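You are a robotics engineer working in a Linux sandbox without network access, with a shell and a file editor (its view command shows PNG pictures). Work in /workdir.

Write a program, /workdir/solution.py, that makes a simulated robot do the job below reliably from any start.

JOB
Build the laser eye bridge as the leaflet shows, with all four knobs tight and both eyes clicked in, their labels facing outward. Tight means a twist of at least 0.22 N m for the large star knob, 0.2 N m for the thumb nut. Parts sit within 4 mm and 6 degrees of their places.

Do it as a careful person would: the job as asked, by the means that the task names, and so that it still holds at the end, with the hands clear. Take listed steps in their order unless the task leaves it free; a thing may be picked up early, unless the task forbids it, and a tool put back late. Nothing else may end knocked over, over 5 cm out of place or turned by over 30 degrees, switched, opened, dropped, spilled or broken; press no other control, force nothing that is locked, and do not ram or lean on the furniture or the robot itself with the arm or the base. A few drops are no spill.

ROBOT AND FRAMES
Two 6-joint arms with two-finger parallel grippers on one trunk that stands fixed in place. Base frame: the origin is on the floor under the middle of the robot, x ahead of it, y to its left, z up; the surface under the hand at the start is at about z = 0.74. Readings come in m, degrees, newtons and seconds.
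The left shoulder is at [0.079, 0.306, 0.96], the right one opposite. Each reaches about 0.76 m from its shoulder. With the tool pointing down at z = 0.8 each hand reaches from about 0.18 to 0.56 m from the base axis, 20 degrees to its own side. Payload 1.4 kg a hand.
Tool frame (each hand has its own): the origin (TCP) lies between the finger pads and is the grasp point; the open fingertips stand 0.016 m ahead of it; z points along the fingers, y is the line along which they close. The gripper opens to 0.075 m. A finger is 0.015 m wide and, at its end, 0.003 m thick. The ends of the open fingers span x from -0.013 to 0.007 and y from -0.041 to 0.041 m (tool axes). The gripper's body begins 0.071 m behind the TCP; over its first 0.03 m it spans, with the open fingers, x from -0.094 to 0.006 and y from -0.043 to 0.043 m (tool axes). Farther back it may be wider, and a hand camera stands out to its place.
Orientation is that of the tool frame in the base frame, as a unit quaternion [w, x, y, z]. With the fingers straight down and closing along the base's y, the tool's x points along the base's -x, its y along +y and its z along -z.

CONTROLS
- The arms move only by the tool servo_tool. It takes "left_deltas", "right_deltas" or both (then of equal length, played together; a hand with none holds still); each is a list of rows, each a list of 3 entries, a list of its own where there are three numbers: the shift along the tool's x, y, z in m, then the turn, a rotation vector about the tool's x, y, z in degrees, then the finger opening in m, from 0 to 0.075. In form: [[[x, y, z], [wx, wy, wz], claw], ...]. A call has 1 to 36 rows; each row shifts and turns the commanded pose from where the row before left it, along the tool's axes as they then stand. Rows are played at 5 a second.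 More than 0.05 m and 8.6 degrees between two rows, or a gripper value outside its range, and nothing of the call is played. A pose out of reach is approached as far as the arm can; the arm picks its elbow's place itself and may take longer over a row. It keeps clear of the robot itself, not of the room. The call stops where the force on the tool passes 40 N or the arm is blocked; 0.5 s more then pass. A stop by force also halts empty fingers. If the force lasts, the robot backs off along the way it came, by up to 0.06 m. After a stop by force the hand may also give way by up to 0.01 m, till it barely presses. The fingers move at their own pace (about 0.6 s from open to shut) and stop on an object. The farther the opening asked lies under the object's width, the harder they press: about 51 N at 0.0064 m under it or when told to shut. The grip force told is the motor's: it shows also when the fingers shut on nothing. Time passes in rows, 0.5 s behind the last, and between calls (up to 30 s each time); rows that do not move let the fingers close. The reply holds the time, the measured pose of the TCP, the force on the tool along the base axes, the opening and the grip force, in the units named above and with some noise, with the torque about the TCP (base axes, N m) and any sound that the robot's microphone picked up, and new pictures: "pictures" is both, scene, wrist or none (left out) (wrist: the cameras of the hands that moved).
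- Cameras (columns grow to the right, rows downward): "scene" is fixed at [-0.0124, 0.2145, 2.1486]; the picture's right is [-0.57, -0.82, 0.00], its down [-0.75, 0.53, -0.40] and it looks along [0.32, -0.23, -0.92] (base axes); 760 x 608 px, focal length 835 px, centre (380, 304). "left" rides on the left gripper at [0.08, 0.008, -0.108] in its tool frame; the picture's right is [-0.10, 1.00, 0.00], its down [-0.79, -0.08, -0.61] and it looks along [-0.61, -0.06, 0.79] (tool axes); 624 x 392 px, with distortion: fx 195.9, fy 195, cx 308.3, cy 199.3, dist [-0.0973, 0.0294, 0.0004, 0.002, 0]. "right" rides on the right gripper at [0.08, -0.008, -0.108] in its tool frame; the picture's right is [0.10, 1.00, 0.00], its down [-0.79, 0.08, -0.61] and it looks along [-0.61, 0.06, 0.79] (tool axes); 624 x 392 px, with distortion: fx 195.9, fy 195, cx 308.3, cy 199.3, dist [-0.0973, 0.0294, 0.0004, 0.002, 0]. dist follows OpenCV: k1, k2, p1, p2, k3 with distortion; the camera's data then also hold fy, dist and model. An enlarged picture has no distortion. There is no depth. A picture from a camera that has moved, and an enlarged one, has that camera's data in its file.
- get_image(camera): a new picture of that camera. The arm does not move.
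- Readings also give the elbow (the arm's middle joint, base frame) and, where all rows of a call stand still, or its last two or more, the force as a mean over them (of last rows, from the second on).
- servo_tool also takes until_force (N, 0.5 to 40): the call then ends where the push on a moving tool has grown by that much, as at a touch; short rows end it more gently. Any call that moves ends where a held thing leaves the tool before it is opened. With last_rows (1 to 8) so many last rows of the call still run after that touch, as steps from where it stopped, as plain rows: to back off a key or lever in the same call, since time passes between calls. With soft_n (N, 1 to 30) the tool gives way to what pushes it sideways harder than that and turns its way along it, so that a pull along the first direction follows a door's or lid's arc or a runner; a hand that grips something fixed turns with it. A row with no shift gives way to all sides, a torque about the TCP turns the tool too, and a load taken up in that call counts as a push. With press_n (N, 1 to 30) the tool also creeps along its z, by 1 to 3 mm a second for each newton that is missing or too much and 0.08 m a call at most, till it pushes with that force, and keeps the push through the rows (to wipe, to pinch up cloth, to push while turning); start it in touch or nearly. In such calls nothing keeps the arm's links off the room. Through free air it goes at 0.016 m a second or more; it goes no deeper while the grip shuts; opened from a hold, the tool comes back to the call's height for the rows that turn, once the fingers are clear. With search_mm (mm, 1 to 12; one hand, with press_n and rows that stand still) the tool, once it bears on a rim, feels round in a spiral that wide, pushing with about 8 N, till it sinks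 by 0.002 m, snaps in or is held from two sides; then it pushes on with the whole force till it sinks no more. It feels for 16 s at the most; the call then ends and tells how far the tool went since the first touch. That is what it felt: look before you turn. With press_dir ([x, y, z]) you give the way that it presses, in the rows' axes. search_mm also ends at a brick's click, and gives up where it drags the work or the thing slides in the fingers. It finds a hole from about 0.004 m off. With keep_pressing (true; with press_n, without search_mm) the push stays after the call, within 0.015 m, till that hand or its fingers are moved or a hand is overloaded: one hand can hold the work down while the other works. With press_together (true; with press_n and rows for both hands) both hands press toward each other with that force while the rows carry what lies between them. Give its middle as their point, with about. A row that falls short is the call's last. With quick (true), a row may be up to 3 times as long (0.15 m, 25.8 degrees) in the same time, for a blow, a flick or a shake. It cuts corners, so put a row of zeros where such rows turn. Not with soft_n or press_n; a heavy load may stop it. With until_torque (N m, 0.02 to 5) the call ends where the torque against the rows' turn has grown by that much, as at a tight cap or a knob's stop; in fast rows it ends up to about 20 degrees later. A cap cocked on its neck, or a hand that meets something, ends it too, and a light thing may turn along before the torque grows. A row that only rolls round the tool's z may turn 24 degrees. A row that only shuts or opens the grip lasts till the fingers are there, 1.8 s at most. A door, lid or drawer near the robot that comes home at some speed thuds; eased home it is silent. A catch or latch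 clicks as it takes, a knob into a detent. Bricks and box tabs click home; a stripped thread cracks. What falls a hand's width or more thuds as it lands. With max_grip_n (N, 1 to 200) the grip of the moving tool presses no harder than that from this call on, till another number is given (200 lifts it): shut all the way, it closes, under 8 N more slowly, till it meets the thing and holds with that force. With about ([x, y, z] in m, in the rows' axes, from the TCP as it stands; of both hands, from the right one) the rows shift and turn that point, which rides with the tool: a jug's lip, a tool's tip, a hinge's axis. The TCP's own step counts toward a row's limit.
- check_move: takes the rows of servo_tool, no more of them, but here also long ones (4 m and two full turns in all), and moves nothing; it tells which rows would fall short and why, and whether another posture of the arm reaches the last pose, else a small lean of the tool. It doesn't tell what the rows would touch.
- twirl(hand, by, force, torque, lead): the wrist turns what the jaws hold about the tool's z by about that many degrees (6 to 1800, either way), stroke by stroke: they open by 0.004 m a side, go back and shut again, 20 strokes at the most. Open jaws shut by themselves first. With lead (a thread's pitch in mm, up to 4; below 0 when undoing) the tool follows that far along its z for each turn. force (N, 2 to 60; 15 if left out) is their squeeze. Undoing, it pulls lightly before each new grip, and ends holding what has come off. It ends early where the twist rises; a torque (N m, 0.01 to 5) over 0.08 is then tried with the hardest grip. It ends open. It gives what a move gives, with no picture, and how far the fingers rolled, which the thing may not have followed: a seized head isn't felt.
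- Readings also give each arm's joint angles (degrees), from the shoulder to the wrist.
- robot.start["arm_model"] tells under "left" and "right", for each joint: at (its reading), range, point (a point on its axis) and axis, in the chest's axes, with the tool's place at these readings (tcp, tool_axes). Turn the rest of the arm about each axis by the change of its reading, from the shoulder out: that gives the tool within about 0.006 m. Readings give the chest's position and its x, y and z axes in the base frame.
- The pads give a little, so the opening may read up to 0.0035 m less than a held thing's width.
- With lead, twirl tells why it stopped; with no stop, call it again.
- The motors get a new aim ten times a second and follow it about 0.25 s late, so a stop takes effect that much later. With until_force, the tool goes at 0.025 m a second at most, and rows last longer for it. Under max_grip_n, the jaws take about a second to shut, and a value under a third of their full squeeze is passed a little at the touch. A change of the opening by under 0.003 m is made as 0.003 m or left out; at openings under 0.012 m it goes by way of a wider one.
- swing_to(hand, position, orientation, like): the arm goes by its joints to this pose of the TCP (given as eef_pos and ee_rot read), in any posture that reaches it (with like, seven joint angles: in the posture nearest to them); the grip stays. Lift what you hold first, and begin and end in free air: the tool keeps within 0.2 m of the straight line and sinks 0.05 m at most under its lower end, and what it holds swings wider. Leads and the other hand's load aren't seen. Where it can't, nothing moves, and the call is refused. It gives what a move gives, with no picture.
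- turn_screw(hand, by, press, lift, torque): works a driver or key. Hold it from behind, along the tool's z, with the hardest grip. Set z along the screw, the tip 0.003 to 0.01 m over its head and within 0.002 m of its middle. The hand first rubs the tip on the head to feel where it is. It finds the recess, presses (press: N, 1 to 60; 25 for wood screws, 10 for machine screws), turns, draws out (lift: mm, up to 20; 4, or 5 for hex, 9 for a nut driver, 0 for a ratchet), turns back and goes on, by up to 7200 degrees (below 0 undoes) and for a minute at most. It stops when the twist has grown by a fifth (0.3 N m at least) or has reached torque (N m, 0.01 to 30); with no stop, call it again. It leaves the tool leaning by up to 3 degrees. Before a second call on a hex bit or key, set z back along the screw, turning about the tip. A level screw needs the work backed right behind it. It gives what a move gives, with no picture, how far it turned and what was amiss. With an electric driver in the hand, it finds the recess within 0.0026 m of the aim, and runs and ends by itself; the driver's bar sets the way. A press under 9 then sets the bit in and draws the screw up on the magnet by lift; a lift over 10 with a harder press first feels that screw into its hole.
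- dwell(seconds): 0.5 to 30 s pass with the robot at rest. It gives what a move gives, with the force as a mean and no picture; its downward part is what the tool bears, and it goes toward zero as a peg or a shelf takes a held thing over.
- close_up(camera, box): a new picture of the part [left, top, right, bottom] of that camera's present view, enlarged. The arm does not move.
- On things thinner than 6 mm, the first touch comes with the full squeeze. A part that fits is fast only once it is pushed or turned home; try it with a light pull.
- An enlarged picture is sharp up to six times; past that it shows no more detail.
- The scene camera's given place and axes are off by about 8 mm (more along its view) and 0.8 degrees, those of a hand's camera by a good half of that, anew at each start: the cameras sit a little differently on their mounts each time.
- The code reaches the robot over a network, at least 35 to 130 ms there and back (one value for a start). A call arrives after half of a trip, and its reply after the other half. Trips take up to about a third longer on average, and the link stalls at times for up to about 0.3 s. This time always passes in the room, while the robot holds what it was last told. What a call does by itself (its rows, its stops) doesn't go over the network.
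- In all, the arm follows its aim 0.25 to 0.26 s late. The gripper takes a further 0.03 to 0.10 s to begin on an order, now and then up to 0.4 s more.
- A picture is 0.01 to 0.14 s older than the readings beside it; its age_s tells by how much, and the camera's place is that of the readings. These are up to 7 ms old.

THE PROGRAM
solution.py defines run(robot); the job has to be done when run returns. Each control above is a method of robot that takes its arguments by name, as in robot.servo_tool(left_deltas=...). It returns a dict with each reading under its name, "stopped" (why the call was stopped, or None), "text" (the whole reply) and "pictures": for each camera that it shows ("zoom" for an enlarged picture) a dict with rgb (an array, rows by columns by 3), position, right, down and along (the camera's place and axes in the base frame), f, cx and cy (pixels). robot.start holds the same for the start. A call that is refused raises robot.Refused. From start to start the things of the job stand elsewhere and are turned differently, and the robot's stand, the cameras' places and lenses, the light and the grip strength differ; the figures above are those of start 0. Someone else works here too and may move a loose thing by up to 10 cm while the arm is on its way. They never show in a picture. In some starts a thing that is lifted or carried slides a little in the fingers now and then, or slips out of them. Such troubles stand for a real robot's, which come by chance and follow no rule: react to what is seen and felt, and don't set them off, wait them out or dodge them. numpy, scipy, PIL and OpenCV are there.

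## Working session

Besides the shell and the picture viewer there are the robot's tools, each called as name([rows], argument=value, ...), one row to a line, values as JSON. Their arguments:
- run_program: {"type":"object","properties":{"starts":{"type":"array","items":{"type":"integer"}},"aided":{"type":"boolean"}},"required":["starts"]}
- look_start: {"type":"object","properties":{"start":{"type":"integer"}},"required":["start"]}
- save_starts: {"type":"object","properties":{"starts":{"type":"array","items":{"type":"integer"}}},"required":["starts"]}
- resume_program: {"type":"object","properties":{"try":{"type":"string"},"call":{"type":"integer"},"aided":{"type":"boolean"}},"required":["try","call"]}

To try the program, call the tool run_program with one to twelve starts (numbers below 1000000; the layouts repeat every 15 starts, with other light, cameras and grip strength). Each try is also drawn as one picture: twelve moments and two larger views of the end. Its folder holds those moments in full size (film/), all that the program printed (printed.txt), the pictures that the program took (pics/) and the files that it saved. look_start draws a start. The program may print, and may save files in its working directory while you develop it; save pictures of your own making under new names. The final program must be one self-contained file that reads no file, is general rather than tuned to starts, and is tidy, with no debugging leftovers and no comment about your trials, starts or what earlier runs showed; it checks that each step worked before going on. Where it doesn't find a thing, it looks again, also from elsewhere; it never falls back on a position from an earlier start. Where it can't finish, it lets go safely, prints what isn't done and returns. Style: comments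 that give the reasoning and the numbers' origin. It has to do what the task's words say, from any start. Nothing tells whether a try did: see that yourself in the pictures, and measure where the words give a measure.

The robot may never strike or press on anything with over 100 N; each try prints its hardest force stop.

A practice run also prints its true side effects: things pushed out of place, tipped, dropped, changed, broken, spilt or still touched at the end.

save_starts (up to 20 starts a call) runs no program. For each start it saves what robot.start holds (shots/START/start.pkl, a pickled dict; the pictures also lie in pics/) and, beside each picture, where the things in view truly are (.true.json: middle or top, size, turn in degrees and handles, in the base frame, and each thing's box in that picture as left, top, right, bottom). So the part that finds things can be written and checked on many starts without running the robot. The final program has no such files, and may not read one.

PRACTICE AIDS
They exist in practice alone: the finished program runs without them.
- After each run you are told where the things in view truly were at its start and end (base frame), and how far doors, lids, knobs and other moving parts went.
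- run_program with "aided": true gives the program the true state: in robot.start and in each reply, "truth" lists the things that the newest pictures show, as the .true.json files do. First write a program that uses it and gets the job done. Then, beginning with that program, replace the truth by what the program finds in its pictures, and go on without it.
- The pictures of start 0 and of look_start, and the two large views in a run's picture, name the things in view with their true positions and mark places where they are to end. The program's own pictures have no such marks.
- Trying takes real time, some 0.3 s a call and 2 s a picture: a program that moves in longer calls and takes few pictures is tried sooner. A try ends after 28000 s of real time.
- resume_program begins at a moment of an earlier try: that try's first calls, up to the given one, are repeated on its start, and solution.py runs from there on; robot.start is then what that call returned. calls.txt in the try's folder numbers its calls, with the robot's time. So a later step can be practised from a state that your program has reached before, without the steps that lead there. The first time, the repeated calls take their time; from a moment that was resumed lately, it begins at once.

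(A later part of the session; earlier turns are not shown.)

```bash
cd /workdir && cat src/70_hand.py src/75_join.py
```

```text
# ----------------------------------------------------------------------------------------------
# Taking, carrying and setting down
# ----------------------------------------------------------------------------------------------

class Handling:
    def __init__(self, bench):
        self.bench = bench

    def sight(self, camera, thing, radius=0.012):
        """Measures a resting thing anew, in the camera's own reckoning, and returns the picture.
        None if the thing is not near where it was."""
        kind, sigma, T = thing.kind, spread([5, 5, 2.5], [1, 1, 6]), thing.kind.settled(thing.T)
        view = self.bench.look(camera, place(T, kind.corners), radius)
        others = self.bench.around(thing.middle, 0.15, [thing])
        shown, whole = outline(kind.shape, T, view, others), outline(kind.shape, T, view, whole=True)
        if len(shown.points) < 0.25 * len(whole.points):
            return view                 # mostly hidden from here, so the picture tells nothing new
        headings = kind.headings(T, min(10 * DEG, 4 * MM / kind.radius))
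        if kind is POST and T[2, 2] > 0.9:          # its square foot is out of sight
            headings, sigma[5] = np.zeros(1), 0.1 * DEG
        near = found = steady_fit(kind.shape, T, [view], sigma, others=others)
        if found.quality < SURE:
            away = 6 * MM * unit((thing.middle - view.T[:3, 3]) * [1, 1, 0])
            turned = about(thing.middle, turn(2, headings)) @ T
            poses = (frame(p=np.outer(np.arange(-2, 3), away))[:, None] @ turned).reshape(-1, 4, 4)
            other = locate(kind.shape, poses, [view], radius, sigma, others, level=False, tries=5)
            found = other if beats(other, found) else found
        if found.quality < FOUND:
            found = propped(kind, found, view, others)
        if found.quality < FOUND:
            # Glare can wipe out half of an outline; the rest is proof enough right where the thing was.
            if near.quality < FAINT or length(place(near.T, kind.corners) - place(T, kind.corners)).max() > 4 * MM:
                return None
            found = near
        thing.T = kind.nearest(found.T, T)
        thing.sure &= not kind.markings or length(difference(thing.T, T)[3:]) < 30 * DEG
        return view

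    def votes(self, thing, T, view):
        """For each flip of T: 1 for every marking that the picture shows, -1 for one that it should and does not."""
        eye, votes = view.T[:3, 3], np.zeros(len(thing.kind.flips))
        for (index, pose), mark in itertools.product(enumerate(T @ thing.kind.flips), thing.kind.markings):
            points = place(pose, mark.points)
            shown = view.shows(points) & (unit(eye - points) @ pose[:3, :3] @ mark.normal > np.cos(72 * DEG))
            for shape, other in self.bench.around(pose[:3, 3], 0.15, [thing]):
                shown[shown] = ~shape.hides(place(inverse(other), points[shown]), place(inverse(other), eye))
            if shown.all(0).mean() > 0.3:
                inside, beside = np.log(view.sample(view.project(points[:, shown.all(0)])[0]).mean(1) + 5)
                votes[index] += 1 if (inside - beside) @ mark.tint > mark.least else -1
        return votes

    def orient(self, thing):
        """Tells by its markings which way round a resting thing lies."""
        kind, votes = thing.kind, np.zeros(len(thing.kind.flips))
        faces = [(place(T, mark.points[0].mean(0)), T[:3, :3] @ mark.normal)
                 for T in thing.T @ kind.flips for mark in kind.markings]
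        for arm in self.bench.vantages(*np.swapaxes(faces, 0, 1), [thing]):
            view = self.sight(arm, thing)
            if not view:
                self.bench.forget(thing)
                return
            votes += self.votes(thing, thing.T, view)
            if (votes == votes.max()).sum() == 1:
                thing.T, thing.sure = thing.T @ kind.flips[votes.argmax()], True
                return
        raise Mishap("the markings of the %s cannot be made out" % kind.name)

    def see_held(self, arm, views=None):
        """Measures how the thing sits in the hand. It can slide along the pads and swivel between them."""
        kind, pinch = arm.held.kind, arm.tool @ frame(p=PINCH)
        T, sigma = arm.tool @ arm.in_hand, spread([3, 1, 3], [2, 4, 2])
        views = views or [self.bench.look(arm, place(T, kind.corners), 0.012)]
        others = self.bench.around(pinch[:3, 3], 0.15, [arm.held])
        found = steady_fit(kind.shape, T, views, sigma, others=others, axes=pinch)
        if found.quality < 0.72:
            views = [self.bench.look(arm, place(T, kind.corners), 0.05)] + views
            swivels = pinch @ turn(1, np.arange(-48, 49, 6) * DEG) @ inverse(pinch)
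            poses = (shift(z=-np.arange(0, kind.radius, 0.012))[:, None] @ swivels @ T).reshape(-1, 4, 4)
            fits = [steady_fit(kind.shape, guess, views, spread([8, 3, 8], 8), others=others, axes=pinch)
                    for guess in [T, arm.held.T] + seek(kind.shape, poses, views[0], 0.012, others, level=False)[:5]]
            fits = [each for each in fits if Obstacles(kind.obstacles(each.T)).distances(pinch[:3, 3]).min() < 0.012]
            found = steady_fit(kind.shape, T, views, sigma, others=others, axes=pinch)
            found = max([found] + [each for each in fits if beats(each, found)], key=lambda each: each.quality)
        if found.quality < FOUND:
            raise Mishap("the %s cannot be made out in the hand" % kind.name)
        arm.in_hand = inverse(arm.tool) @ found.T

    def check_hold(self, arm, views=None, leeway=1.):
        """Measures the held thing anew; if it has moved by more than a few millimetres, the plan is void."""
        before, kind = arm.in_hand, arm.held.kind
        self.see_held(arm, views)
        moved = difference(arm.in_hand @ frame(p=kind.middle), before @ frame(p=kind.middle)) / leeway
        if length(moved[:3]) > 3 * MM or length(moved[3:]) > 4 * DEG:
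            raise Mishap("the %s has slid in the fingers" % kind.name)

    def carry(self, arm, T):
        """Brings the held thing over the pose T."""
        self.bench.go(arm, self.above(arm, T @ inverse(arm.in_hand), arm.width))
        self.check_hold(arm)

    def pick(self, thing, choice):
        """Takes a thing. False if, seen from close by, it lies otherwise than the choice assumed."""
        arm, kind, assumed = choice.arm, thing.kind, thing.T
        grasp = inverse(assumed) @ choice.tool
        self.bench.go(arm, self.above(arm, choice.tool, choice.opening), choice.opening)
        for height in (0.012, 0):
            if not self.sight(arm, thing):
                self.bench.forget(thing)
                return False
            if length(place(thing.T, kind.corners) - place(assumed, kind.corners)).max() > 0.012:
                return False
            arm.line(shift(z=height) @ thing.T @ grasp)
        arm.settle(thing.T @ grasp, spread([1.8, 1.8, 1.3], 2), rounds=3)
        self.sight(arm, thing)
        arm.grip(0)
        if arm.width < 3 * MM:
            arm.grip(choice.opening)
            self.rise(arm)
            raise Mishap("the fingers shut on nothing")
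        arm.held, arm.in_hand = thing, self.squeezed(kind, inverse(arm.tool) @ thing.T, arm.width)
        for _ in range(2):
            self.rise(arm)
            self.see_held(arm)
            if place(arm.tool @ arm.in_hand, kind.middle)[2] > thing.middle[2] + 4 * MM:
                return True
        self.let_go(arm)
        self.rise(arm)
        raise Mishap("the %s has slid through the fingers" % kind.name)

    @staticmethod
    def squeezed(kind, in_hand, width):
        """Where the jaws will have pushed a thing: onto its nearest grip, unless they stand too wide for that."""
        grasps = (kind.copies[:, None] @ kind.grasps).reshape(-1, 4, 4)
        pinches = in_hand @ grasps @ frame(p=PINCH)
        index = np.argmin(length(pinches[:, :3, 3] - PINCH) + 0.02 * length(pinches[:, :3, 1] - Y))
        if width > kind.widths[index % len(kind.grasps)] + 5 * MM:
            return in_hand
        best = pinches[index]
        align = frame(Rotation.align_vectors([Y], [best[:3, 1]])[0].as_matrix())
        return shift(y=-best[1, 3]) @ about(best[:3, 3], align) @ in_hand

    @staticmethod
    def let_go(arm):
        """Opens without a jolt, and at first only a little, so that the thing settles between the pads."""
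        arm.relax()
        width = arm.width
        arm.grip(min(width + 3.5 * MM, OPEN))
        arm.held = None
        arm.relax()
        arm.grip(min(width + RELEASE, OPEN))

    def above(self, arm, tool, width):
        """The lowest posture straight over `tool` in which hand and load are clear of everything,
        short of the end of the arm's reach and of anything overhead."""
        links = arm.true.links(shift(z=np.arange(0, 0.13, 0.005)) @ tool)
        gaps = self.bench.obstacles().gap(*arm.balls(links, width, arm.load))
        barred = (room(links) < -2 * DEG) | (gaps < np.minimum(np.maximum.accumulate(gaps), 0) - 2.5 * MM)
        worth = np.minimum(gaps, 0.8 * BERTH) + 1e-6 * np.minimum(np.arange(len(links)), 6)     # on a tie, 3 cm
        return links[2 + np.argmax(worth[2:max(3, np.argmax(np.r_[barred, True]))])]

    def rise(self, arm):
        """Straight up, or at the end of the arm's reach by the shoulder alone."""
        arm.aim, goal = arm.links, self.above(arm, arm.tool, arm.width)
        if min(room(goal), room(arm.links)) < -2 * DEG:
            arm.nudge(-LIFT * arm.dip(np.eye(4)), np.linspace(0, 1, 7)[1:])
        else:
            arm.line(arm.true.tool(goal))

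    def lose(self, arm):
        arm.held.T = arm.tool @ arm.in_hand
        self.bench.forget(arm.held)
        arm.held = None

    def withdraw(self, arm):
        """Rises; a held thing that has caught somewhere is left there."""
        start = arm.tool
        try:
            self.rise(arm)
        except Mishap:
            if arm.held and arm.tool[2, 3] < start[2, 3] + 0.01:
                self.lose(arm)
                self.let_go(arm)
            raise

    def put_down(self, arm, T):
        thing = arm.held
        self.carry(arm, shift(z=0.01) @ T)
        self.land(arm, T)
        if not self.sight(arm, thing):
            self.bench.forget(thing)

    def land(self, arm, T):
        thing, tool = arm.held, T @ inverse(arm.in_hand)
        arm.line(shift(z=5 * MM) @ tool)
        arm.settle(shift(z=5 * MM) @ tool, spread([5, 5, 1.5], [1.5, 1.5, 5]), rounds=2)
        # The table's height is known to 2 or 3 mm; the soft arm takes up the excess with a few newtons.
        arm.follow(arm.straight(shift(z=-2.5 * MM) @ tool, 0.15), free=False)
        thing.T = thing.kind.resting(T, place(arm.tool @ arm.in_hand, thing.kind.middle))
        self.let_go(arm)
        self.rise(arm)

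    def set_aside(self, arm):
        """For a thing that is held too awkwardly for anything else: lays it on a free patch, as flat as will go."""
        thing, obstacles = arm.held, Obstacles(self.bench.obstacles().rows[1:])
        tools = self.bench.postures(arm)[1]
        lowest = np.minimum((tools[:, 2, :3] @ arm.load.T).min(1), tools[:, 2, :3] @ PINCH - 0.014)
        tools = shift(z=TABLE - lowest - tools[:, 2, 3]) @ tools
        middles = (tools @ arm.in_hand @ frame(p=thing.kind.middle))[:, :3, 3]
        costs = 200 * middles[:, 2] + 60 * length(middles[:, :2] - [0.33, 0.15 * arm.side]) ** 2
        best = np.argsort(costs)[:1500]
        free = obstacles.gap(arm.load @ np.swapaxes(tools[best, :3, :3], 1, 2) + tools[best, None, :3, 3], 0)
        costs = costs[best] - 500 * free + strain(arm, tools[best], arm.width + RELEASE, UP_AND_DOWN, obstacles)
        tool = tools[best[costs.argmin()]]
        self.bench.go(arm, self.above(arm, shift(z=0.02) @ tool, arm.width))
        self.land(arm, tool @ arm.in_hand)
        self.bench.forget(thing)
# ----------------------------------------------------------------------------------------------
# Joining a held part to the bridge
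# ----------------------------------------------------------------------------------------------

HOVER = 4 * MM                  # the gap at which a part is lined up
TOUCH = 2.5                     # newtons with which a part is slid over its seat or started on its thread
# Where such a slide leads, along and across the line of sight. The part trails it by some 4 mm.
SWEEP = np.array([(6, 0), (-6.5, 0), (6, 1.5), (-6.5, -1.5), (-1, 5.5), (-1, -5.5), (0, 0)]) * MM
BITE = 8 * MM                   # how far past the rim a part is sent at first; on the rim that makes 1 or 2 N


class Joining(Handling):
    def nominal(self, seat):
        return self.bench.all_of(BASE)[0].T @ seat.local

    def see_seat(self, arm, seat, views, part):
        """The seat's pose in the arm's own reckoning, from the outlines of what is built there, or None."""
        bench, nominal = self.bench, self.nominal(seat)
        reach = 0.025 if seat.kind is EYE else 0.09
        built = [thing for thing in bench.things if not thing.loose and thing.kind in seat.supports
                 and Obstacles(thing.kind.obstacles(thing.T)).distances(place(nominal, seat.marks)).min() < reach]
        axes = frame(p=place(nominal, seat.marks.mean(0) + seat.depth * UP))
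        shape = Shape()
        for thing in built:
            shape.add(thing.kind.shape, inverse(nominal) @ thing.T)
        others = bench.around(nominal[:3, 3], 0.15, built + [arm.held, seat.thing]) + [(seat.kind.shape, part)]
        # The calibration is good to a millimetre or two, and knows the tilt better than any picture.
        # Only a hanger can stand askew: it has play round its stud, and the posts in their sockets.
        sigma = spread(1.5, [0.5, 0.5, 2] if seat.kind is EYE else [0.05, 0.05, 0.4])
        found = steady_fit(shape, nominal, views, sigma, others=others, axes=axes)
        if found.quality < FOUND - 0.2:          # bright metal and threads show their edges poorly
            return None
        if seat.screwed:                # a post's stud has play in the bar
            stud = fit(stud_shape(1, seat.depth / MM), found.T, views, spread([0.4, 0.4, 0.1], 0.05), SHORT_REACH,
                       others, axes)
            found = stud if stud.quality > FAINT and stud.support > 20 else found
        return found.T

    def views_of(self, arm, seat, part):
        """One picture of the part and its seat, and a closer one of each place where they meet."""
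        both = np.vstack([place(T, seat.kind.corners) for T in (part, self.nominal(seat))])
        meetings = place(shift(z=seat.depth) @ self.nominal(seat), seat.marks)
        return ([self.bench.look(arm, both, 0.06 if seat.kind is HANGER else 0.03)]
                + [self.bench.look(arm, [point], 0.04 if seat.guided else 0.022) for point in meetings])

    def measure(self, arm, seat, copy, known=None):
        """Measures part and seat in the same pictures, so that the camera's own error drops out.
        `known` is the seat's pose as seen a moment ago; it serves if the seat is hidden now."""
        views, thing = self.views_of(arm, seat, arm.tool @ arm.in_hand), arm.held
        self.check_hold(arm, views, 2)
        if self.votes(thing, arm.tool @ arm.in_hand, views[0])[0] < 0:
            thing.sure = False
            raise Mishap("the %s is the wrong way round" % thing.kind.name)
        seen = self.see_seat(arm, seat, views, arm.tool @ arm.in_hand)
        if seen is None and known is None:
            raise Mishap("the seat of the %s cannot be made out" % seat.kind.name)
        return known if seen is None else seen @ copy

    def line_up(self, arm, seat, copy):
        """Brings the part to hover where a turn of the shoulder alone takes it onto its seat.
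        Returns the seat's pose."""
        mark, home = frame(p=seat.marks.mean(0)), None
        for _ in range(5):
            home = self.measure(arm, seat, copy, home)
            point = arm.in_hand @ mark
            touch = arm.true.links(shift(z=seat.depth) @ home @ shift(y=-MM * seat.guided) @ inverse(arm.in_hand))
            goal = arm.true.tool(touch - HOVER * arm.dip(point)) @ point
            error = difference(goal, arm.tool @ point)
            if np.abs(error / seat.tolerance).max() < 1.2 or self.entered(arm, seat, home):
                break
            if length(error[:3]) > 4 * MM or length(error[3:]) > 2 * DEG:
                arm.line(goal @ inverse(point), 0.2)
            arm.settle(goal, seat.tolerance, point)
        return home

    @staticmethod
    def height(arm, seat, home):
        """How far the part's marks are above home, at the most."""
        return (place(arm.tool @ arm.in_hand, seat.marks) - place(home, seat.marks))[:, 2].max()

    def entered(self, arm, seat, home):
        """A knob gets no farther than the start of its thread; on the stud's tip it stands 1 to 2 mm higher."""
        off = length((place(arm.tool @ arm.in_hand, seat.marks) - place(home, seat.marks))[:, :2]).max()
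        needed = -0.6 * MM if seat.screwed else min(3 * MM, seat.depth / 3)
        return seat.depth - self.height(arm, seat, home) > needed and off < 4 * MM

    @staticmethod
    def feel(arm, seat, home):
        """Slides a part about that bears on the rim, mostly along the line of sight, in which a picture tells
        least. A guided part can only be off along the bar."""
        sight = home[:3, 0] if seat.guided else unit((home[:3, 3] - arm.camera_pose[:3, 3]) * [1, 1, 0])
        across, lean = (np.zeros(3), 2 * MM * home[:3, 1]) if seat.guided else (np.cross(UP, sight), 0)
        arm.aim, start, stops = arm.links, arm.tool, SWEEP @ [sight, across] + lean
        for a, b in zip([np.zeros(3), *stops], stops):
            arm.bear_down(frame(p=np.linspace(a, b, 2 + int(length(b - a) / (2 * MM)))[1:]) @ start, TOUCH)

    @staticmethod
    def comes_away(arm):
        """Lifts a part off its seat. If it has caught there, this pulls with 3 N, too little to lift the bridge."""
        arm.aim, start = arm.links, arm.tool
        arm.line(shift(z=0.014) @ start, 0.15, free=False, rest=2)
        return arm.tool[2, 3] - start[2, 3] > 5 * MM

    def takes_thread(self, arm):
        """Gives a knob its first turn and tries it with a light pull. If it comes away, it is turned back."""
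        def turned(angle):
            return about(place(arm.tool, arm.in_hand[:3, 3]), turn(2, np.linspace(0, angle, 16))) @ arm.tool

        arm.aim = arm.links
        arm.bear_down(turned(-FIRST_TURN), TOUCH)
        started = arm.tool
        if self.comes_away(arm):
            arm.aim = arm.links
            arm.bear_down(turned(FIRST_TURN), 0)
            return False
        arm.line(started, 0.15, free=False)
        return True

    def offer(self, arm, seat, copy):
        """One try at getting the part past the rim; returns the seat's pose if it has worked."""
        home = self.line_up(arm, seat, copy)
        if seat.guided:
            arm.line(frame(p=3 * MM * home[:3, 1]) @ arm.tool, 0.15, free=False)
        way = max(self.height(arm, seat, home) - seat.depth + BITE, 0) * arm.dip(arm.in_hand)
        arm.nudge(way, np.linspace(0, 1, 7)[1:], free=False, rest=2)
        for search in (True,) if seat.screwed else (False, True):
            if search:
                self.feel(arm, seat, home)
            home = self.measure(arm, seat, copy, home)
            if self.entered(arm, seat, home):
                return home
        return None

    def enter(self, arm, seat, T):
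        """Gets the part past the rim of its seat, or a knob onto its thread; returns the pose in which it is to be left."""
        copy, arrival = inverse(self.nominal(seat)) @ T, seat.motions(self.bench.all_of(BASE)[0].T)[1] @ T
        self.carry(arm, arrival)
        arm.line(arrival @ inverse(arm.in_hand))
        for _ in range(4):
            try:
                home = self.offer(arm, seat, copy)
                if not seat.screwed:
                    if home is not None:
                        return home
                    self.comes_away(arm)
                elif not self.comes_away(arm) if home is None else self.takes_thread(arm):
                    return arm.tool @ arm.in_hand
            except Mishap:
                if seat.screwed and arm.width > 3 * MM and not self.comes_away(arm):
                    return arm.tool @ arm.in_hand
                raise
        raise Mishap("the %s does not go into its seat" % seat.kind.name)

    @staticmethod
    def lower(arm, seat, home):
        """Takes the part the rest of the way."""
        if seat.kind is POST:           # held lightly, it can swivel and does not wedge
            arm.grip(arm.width - 0.5 * MM)
        arm.aim = arm.links
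        arm.line(shift(z=-2 * MM) @ home @ inverse(arm.in_hand), 0.15, free=False, rest=2)

    def gauge(self, arm, seat):
        """Measures a part that was let go: how high it stands over its seat, or None if it is not upright on it."""
        thing = seat.thing
        views, others = self.views_of(arm, seat, thing.T), self.bench.around(thing.middle, 0.15, [thing])
        seen = self.see_seat(arm, seat, views, thing.T)
        if seen is None:
            return None
        home = seen @ inverse(self.nominal(seat)) @ seat.home
        guesses = shift(z=np.linspace(0, seat.depth, 2 + int(seat.depth / 0.008))) @ frame(thing.T[:3, :3], home[:3, 3])
        guesses = sorted(guesses, key=lambda T: length(T[:3, 3] - thing.T[:3, 3]))
        fits = []
        for guess, twist in itertools.product(guesses, turns(18)[:3 if seat.screwed else 1]):
            fits.append(steady_fit(thing.kind.shape, guess @ twist, views, spread([1, 1, 2], [2, 2, 5]), others=others))
            if fits[-1].quality > SURE:
                break
        found = max(fits, key=lambda each: each.quality)
        if found.quality < FOUND:
            return None
        thing.T = found.T
        errors = place(found.T, seat.marks) - place(home, seat.marks)
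        upright = length(errors[:, :2]).max() < 4 * MM and found.T[:3, 2] @ home[:3, 2] > np.cos(5 * DEG)
        return errors[:, 2].max() if upright else None

    def inspect(self, seat, arm=None):
        """Gauges a part from where the arm stands, and if that shows nothing, from elsewhere."""
        points = place(seat.home, seat.kind.balls[::len(seat.kind.balls) // 12])
        toward = unit(UP - 2 * X)           # from the side, where heights show best
        for arm in itertools.chain([arm] if arm else [], self.bench.vantages(points, toward, [seat.thing], 2)):
            height = self.gauge(arm, seat)
            if arm.width < OPEN - 3 * MM:
                self.rise(arm)
            if height is not None:
                return height
        return None

    def join(self, arm, seat, T):
        thing = arm.held
        thing.T = self.enter(arm, seat, T)
        seat.thing, seat.home = thing, T
        for each in self.bench.arms:
            each.heard = ""
        try:
            if not seat.screwed:
                self.lower(arm, seat, thing.T)
        finally:                        # a part that has caught would pull the bridge out of its sockets
            self.let_go(arm)
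        self.accept(seat, arm)

    def accept(self, seat, arm=None):
        """Checks a part that was left on its seat. If it does not sit there, it counts as loose again."""
        thing, height = seat.thing, self.inspect(seat, arm)
        if height is None or height > seat.proud:
            seat.thing = None
            raise Mishap("the %s does not sit in its place" % seat.kind.name)
        thing.T = frame(thing.T[:3, :3], seat.home[:3, 3] + height * UP) if seat.screwed else seat.home
        thing.loose, seat.done = False, not seat.screwed and seat.kind is not EYE
```

```bash
cd /workdir && cat src/80_screw.py src/90_job.py
```

```text
# ----------------------------------------------------------------------------------------------
# Fastening: knobs are screwed down, eyes are pressed home
# ----------------------------------------------------------------------------------------------

PITCH = 1.25 * MM
# A seated knob resists by 0.02 N m more with each degree. About 0.1 N m of a reading is the wrist's
# own friction, so this reading is well over the 0.22 N m that the job asks for.
TIGHT = 0.5
# Where the upper pad meets an eye, in the eye's frame; the fingertip then stays 6 mm short of the hanger's web.
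EYE_TOP = np.array([0, -6, 50]) * MM
STACK = (51 + POCKET_FLOOR) * MM            # from there to the hanger's underside, while the eye sits on its catch


class Fastening(Joining):
    def wrench(self, thing):
        """The best arm, its tool pose at the start of a stroke, and the stroke: a whole number of lobes.

        The arms cannot point straight down this far out, so the leaning hand swings round the knob.
        """
        kind, obstacles = thing.kind, Obstacles(self.bench.obstacles([thing]).rows[1:])
        upright = frame(p=thing.T[:3, 3]) @ turn(2, np.arctan2(thing.T[1, 0], thing.T[0, 0]))
        tools = (upright @ turn(2, -np.arange(0, 360, 10) * DEG))[:, None] @ kind.grasps[kind.costs == 0]
        options = []
        for arm in self.bench.arms:
            costs = strain(arm, tools, kind.widths[0] + RELEASE, shift(z=np.array([-0.008, 0.01])), obstacles, True)
            for steps in (6, 12, 18):
                worst = np.max([np.roll(costs, -step, 0) for step in range(steps + 1)], 0)
                best = np.unravel_index(worst.argmin(), worst.shape)
                options.append((worst[best] + 24 / steps, arm, tools[best], steps * 10 * DEG))
        cost, *best = min(options, key=lambda option: option[0])
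        if np.isinf(cost):
            raise Mishap("no hand can turn the %s" % kind.name)
        return best

    def screw_down(self, seat):
        bench, thing, home = self.bench, seat.thing, seat.home
        (arm, tool, stroke), flats, assumed = self.wrench(thing), thing.kind.widths[0], thing.T
        bench.go(arm, self.above(arm, tool, flats + RELEASE), flats + RELEASE)
        height = self.gauge(arm, seat)
        if height is None:              # hidden from here; the grip will tell whether it is there
            thing.T, height = assumed, assumed[2, 3] - home[2, 3]
        axis = thing.T[:3, 3]
        tool = frame(p=axis - assumed[:3, 3]) @ tool
        arm.line(tool)
        arm.settle(tool, spread(1, 1.5), rounds=3)

        def poses(start, end, step):
            angles = np.linspace(start, end, 2 + int(abs(end - start) / step))[1:]
            return about(axis, turn(2, -angles)) @ tool

        def angle():
            return -difference(arm.tool, about(axis, turn(2, -stroke / 2)) @ tool)[5] + stroke / 2

        tight, descent = False, PITCH * stroke / (2 * np.pi)
        for count in range(int((height + 2 * PITCH) / descent) + 2):
            # 3 mm under the knob's width, the grip is half as hard as it can be and slips before it can do harm.
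            arm.grip(flats - 3 * MM)
            if arm.reply[arm.name + "_finger_force"] < 3:
                arm.grip(flats + RELEASE)
                thing.loose = True
                raise Mishap("the %s is not between the fingers" % thing.kind.name)
            arm.aim = arm.links
            watch = {"until_torque": 0.12} if height < PITCH + descent else {}      # a watched turn is slow
            if arm.bear_down(poses(0, stroke, 7 * DEG), TOUCH * (count < 3), **watch) or arm.twist > TIGHT / 2:
                tight = self.tighten(arm, stroke - angle())
            arm.relax()
            arm.grip(flats + RELEASE)
            if tight:
                break
            sunk = min(descent, max(height, 0))
            height, axis, tool = height - sunk, axis - sunk * UP, shift(z=-sunk) @ tool
            arm.aim = arm.links
            arm.drive(arm.paced(np.vstack([arm.links, arm.true.links(poses(angle(), 0, 15 * DEG))]), 1.15))
        closing = arm.tool[:3, 1]
        thing.T = frame(p=axis) @ turn(2, np.arctan2(-closing[0], closing[1]))
        seen = self.inspect(seat, arm)
        height = height if seen is None else seen
        thing.T = frame(thing.T[:3, :3], home[:3, 3] + height * UP)
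        if not tight or height > 2 * MM:
            raise Mishap("the %s is not tight yet" % thing.kind.name)
        seat.done = True

    @staticmethod
    def tighten(arm, room_left):
        """Turns on with the hardest grip, in steps that add 0.3 N m at the most. True once the knob is tight."""
        arm.grip(0)
        arm.aim, start, twists = arm.links, arm.tool, []
        for angle in np.arange(2 * DEG, min(room_left + 8 * DEG, 50 * DEG), 2 * DEG):
            arm.bear_down([about(place(start, PINCH), turn(2, -angle)) @ start], 0)
            twists.append(arm.twist)
            if arm.twist > TIGHT:
                return True
        # A weak grip slips before that; four readings over 0.4 N m prove as much.
        return sum(twist > 0.8 * TIGHT for twist in twists) >= 4

    def clamp(self, thing):
        """The best arm to pinch an eye into its hanger, and its two tool poses in the eye's frame:
        in front of the pair, and round it."""
        poses, obstacles = [], self.bench.obstacles()
        for heading, tilt, side, back in itertools.product(range(40, 141, 5), range(78, 91, 2), (-1, 1), (26, 34, 42)):
            hand = pointing(heading * DEG, tilt * DEG) @ turn(2, side * np.pi / 2)
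            there = frame(p=EYE_TOP) @ hand @ shift(y=-side * STACK / 2) @ frame(p=-PINCH)
            poses.append([frame(p=-back * MM * level_axis(heading)) @ there, there])
        tools, options = thing.T @ np.array(poses), []
        for arm in self.bench.arms:
            costs = strain(arm, tools, OPEN, np.eye(4)[None], obstacles, most_lean=np.pi).max(1)
            costs = costs - 25 * tools[:, 1, 2, 2]      # a degree off level takes 1 mm from the lower finger's hold
            live = np.isfinite(costs)
            if live.any():                  # the level hand only just fits between the robot's stand and the bridge
                gaps = obstacles.gap(*arm.balls(arm.true.links(tools[live, 0]), OPEN))
                costs[live] += 150 * np.maximum(1.2 * BERTH - gaps, 0)
            options.append((costs.min(), arm, *poses[costs.argmin()]))
        cost, *best = min(options, key=lambda option: option[0])
        if np.isinf(cost):
            raise Mishap("no hand can press the %s home" % thing.kind.name)
        return best

    @staticmethod
    def reach(arm, goal, tolerance):
        arm.line(goal, 0.15)
        arm.settle(goal, tolerance, rounds=3)
        if np.abs(difference(goal, arm.tool) / tolerance).max() > 3:
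            raise Mishap("the %s hand does not get where it should" % arm.name)

    def press_home(self, seat):
        """Pinches an eye into its hanger, one finger over and one under them, till it is heard to snap in.

        The catch takes up to 25 N. To push so hard, the soft arm would have to be wound up by 10 cm
        and would leap if it slipped; the jaws give twice that force and put no load on the bridge.
        """
        thing = seat.thing
        arm, front, there = self.clamp(thing)
        self.bench.go(arm, arm.true.links(thing.T @ front), OPEN)
        self.reach(arm, thing.T @ front, spread(5, 2))
        try:
            self.reach(arm, thing.T @ (front + there) / 2, spread(3, 1.5))
            seen = self.see_seat(arm, seat, self.views_of(arm, seat, thing.T), thing.T)
            home = thing.T if seen is None else seen            # the open jaws have 1 cm to spare on either side
            low = shift(z=-1.5 * MM) @ home @ there             # so that the upper finger touches first
            self.reach(arm, low, spread([1.5, 3, 1.5], 2))
            arm.grip(STACK + 6 * MM)
            arm.grip(0)
            seat.pinches += abs(arm.width + 2 * MM - STACK) < 2.5 * MM          # catch and pads give 1 mm each
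        finally:
            arm.grip(OPEN)
            arm.aim = arm.links
            arm.line(thing.T @ front, 0.2, free=False)
        # A snap can go unheard; an eye that two full pinches have held all the way down is in.
        if seat.pinches + self.snapped() < 2:
            raise Mishap("the %s has not clicked in" % thing.kind.name)
        seat.done = True

    def snapped(self):
        return any(sound in arm.heard for arm in self.bench.arms for sound in ("snap", "click"))


# ----------------------------------------------------------------------------------------------
# The job
# ----------------------------------------------------------------------------------------------

TRIES = 40                      # steps, mishaps included, that one seat may take; it needs 2 to 6
PATIENCE = 4                    # mishaps with one grasp, after which the part is taken anew


class Job:
    def __init__(self, robot):
        self.bench = Bench(robot)
        self.survey, self.hands, self.seats = Survey(self.bench), Fastening(self.bench), leaflet_steps()
        self.fumbles = 0

    def get_ready(self):
        bench = self.bench
        for arm in bench.arms:
            arm.swing(arm.home)
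            arm.take_stock()
        if not self.survey.find([BASE]):
            raise GiveUp("the base is nowhere to be seen")
        Calibrator(bench).run()
        self.survey.find()
        bench.unknown = [] if bench.all_of(LEAFLET) else UNSURVEYED[1:]

    def holder(self):
        return next((arm for arm in self.bench.arms if arm.held), None)

    def loose(self, kind):
        return [thing for thing in self.bench.all_of(kind) if thing.loose]

    def open_seats(self, kind):
        return [seat for seat in self.seats if seat.kind is kind and not seat.done]

    def advance(self, seat):
        """Takes one step toward filling a seat; True once that is done."""
        if self.holder():
            self.deliver(self.holder(), self.holder().held.kind is not seat.kind)
        elif not seat.thing:
            self.fetch(seat)
        elif seat.thing.loose:
            self.hands.accept(seat)
        elif seat.screwed:
            self.hands.screw_down(seat)
        else:
            self.hands.press_home(seat)
        return seat.done

    def in_the_way(self, seat):
        """The loose things that a part would brush as it comes down to this seat."""
        base = self.bench.all_of(BASE)[0].T
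        poses = shift(z=np.arange(0, 0.06, 0.01))[:, None] @ seat.motions(base) @ base @ seat.local
        points = np.vstack([place(T, seat.kind.balls) for T in poses.reshape(-1, 4, 4)])
        return [thing for thing in self.bench.things
                if thing.loose and Obstacles(thing.obstacles()).gap(points, 0) < BERTH / 2]

    def take_away(self, thing):
        """Picks up a loose thing that is to lie elsewhere; False if no hand can."""
        choice = Plan(self.bench, thing, self.open_seats(thing.kind)[-1]).pick(to_table=True)
        if choice.arm:
            self.hands.pick(thing, choice)
        return bool(choice.arm)

    def fetch(self, seat):
        self.survey.catch_up()
        if not self.loose(seat.kind):
            self.survey.refuted = []
            self.survey.find([seat.kind])
        if not self.loose(seat.kind):
            raise GiveUp("the %s is nowhere to be seen" % seat.kind.name)
        in_the_way = self.in_the_way(seat)
        if any(self.take_away(thing) for thing in in_the_way if thing.kind is not seat.kind):
            return
        things = [thing for thing in in_the_way if thing.kind is seat.kind] or self.loose(seat.kind)
        options = [(Plan(self.bench, thing, seat).pick(), thing) for thing in things if thing.sure]
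        options = [(choice, thing) for choice, thing in options if choice.arm]
        unsure = [thing for thing in things if not thing.sure]
        if options:
            choice, thing = min(options, key=lambda option: option[0].cost)
            self.hands.pick(thing, choice)
        elif unsure:
            self.hands.orient(min(unsure, key=lambda thing: thing.middle[0]))
        else:                           # unless a closer look finds it lying otherwise
            for thing in things:
                self.bench.forget(thing)
            raise Mishap("the %s is out of reach" % seat.kind.name)

    def deliver(self, arm, to_table):
        """Takes the held thing to its seat, or to a place on the way there."""
        seat, index, T = self.open_seats(arm.held.kind)[0], None, None
        if self.fumbles < 2 * PATIENCE:
            to_table = to_table or not arm.held.sure or self.fumbles >= PATIENCE
            index, T = Plan(self.bench, arm.held, seat).put(arm, to_table)
        if index is None:
            self.hands.set_aside(arm)
        elif index:
            self.hands.put_down(arm, T)
        else:
            self.hands.join(arm, seat, T)

    def bring_forward(self):
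        """Takes one step in fetching the parts that the bridge would put almost out of reach; True if none is left."""
        if self.holder():
            self.deliver(self.holder(), True)
        self.survey.catch_up()
        base = self.bench.all_of(BASE)[0]
        for thing in self.bench.things:
            x, y, _ = place(inverse(base.T), thing.middle)
            if thing.loose and thing.kind is not POST and y > 0 and abs(x) < 0.25:
                seat = self.open_seats(thing.kind)[-1]
                bridge = [row for each in self.seats[:self.seats.index(seat)]
                          for row in Thing(each.kind, base.T @ each.local, built=True).obstacles()]
                later, now = (Plan(self.bench, thing, seat, extra).ease() for extra in (bridge, []))
                if later > now + REGRASP and self.take_away(thing):
                    return False
        return True

    def recover(self):
        """After a mishap: notes what has left the hands, and draws them back from whatever they touch."""
        bench = self.bench
        reply = bench.robot.dwell(seconds=1)
        for arm in bench.arms:
            arm.take(reply)
            if arm.held and arm.width < 3 * MM:
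                self.hands.lose(arm)
            if np.abs(arm.sent - arm.q).max() > 4 * DEG:
                arm.swing(arm.q)
            if bench.obstacles().gap(*arm.balls(arm.links, arm.width, arm.load)) < BERTH / 2:
                self.hands.withdraw(arm)

    def persist(self, step, tries=TRIES):
        """Repeats a step through mishaps till it tells that it is done. False if it never does."""
        shaken = False
        for _ in range(tries):
            try:
                if shaken:
                    shaken = False
                    self.recover()
                if not self.holder():
                    self.fumbles = 0
                if step():
                    return True
            except (Mishap, self.bench.robot.Refused) as mishap:
                print("Step not done, as %s; trying again." % mishap)
                shaken, self.fumbles = True, self.fumbles + 1
        return False

    def build(self):
        for seat in self.seats:
            if seat is self.seats[1]:           # the last moment at which nothing tall stands on the base
                self.persist(self.bring_forward, 12)
            if not self.persist(lambda: self.advance(seat)):
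                raise GiveUp("the %s cannot be put in its place" % seat.kind.name)

    def stand_clear(self):
        """Sets down whatever is still held, and takes both hands away."""
        self.recover()
        if self.holder():
            self.deliver(self.holder(), True)
        for arm in self.bench.arms:
            self.bench.park(arm)
        return True


def run(robot):
    job = Job(robot)
    try:
        job.get_ready()
        job.build()
        print("The bridge is built: all four knobs are tight and both eyes are clicked in.")
    except (GiveUp, Mishap, robot.Refused) as reason:
        undone = ", ".join(seat.kind.name for seat in job.seats if not seat.done)
        print("Stopped, as %s. Not in place and fast: %s." % (reason, undone))
    if not job.persist(job.stand_clear, 12):
        print("The hands could not be taken away.")
```

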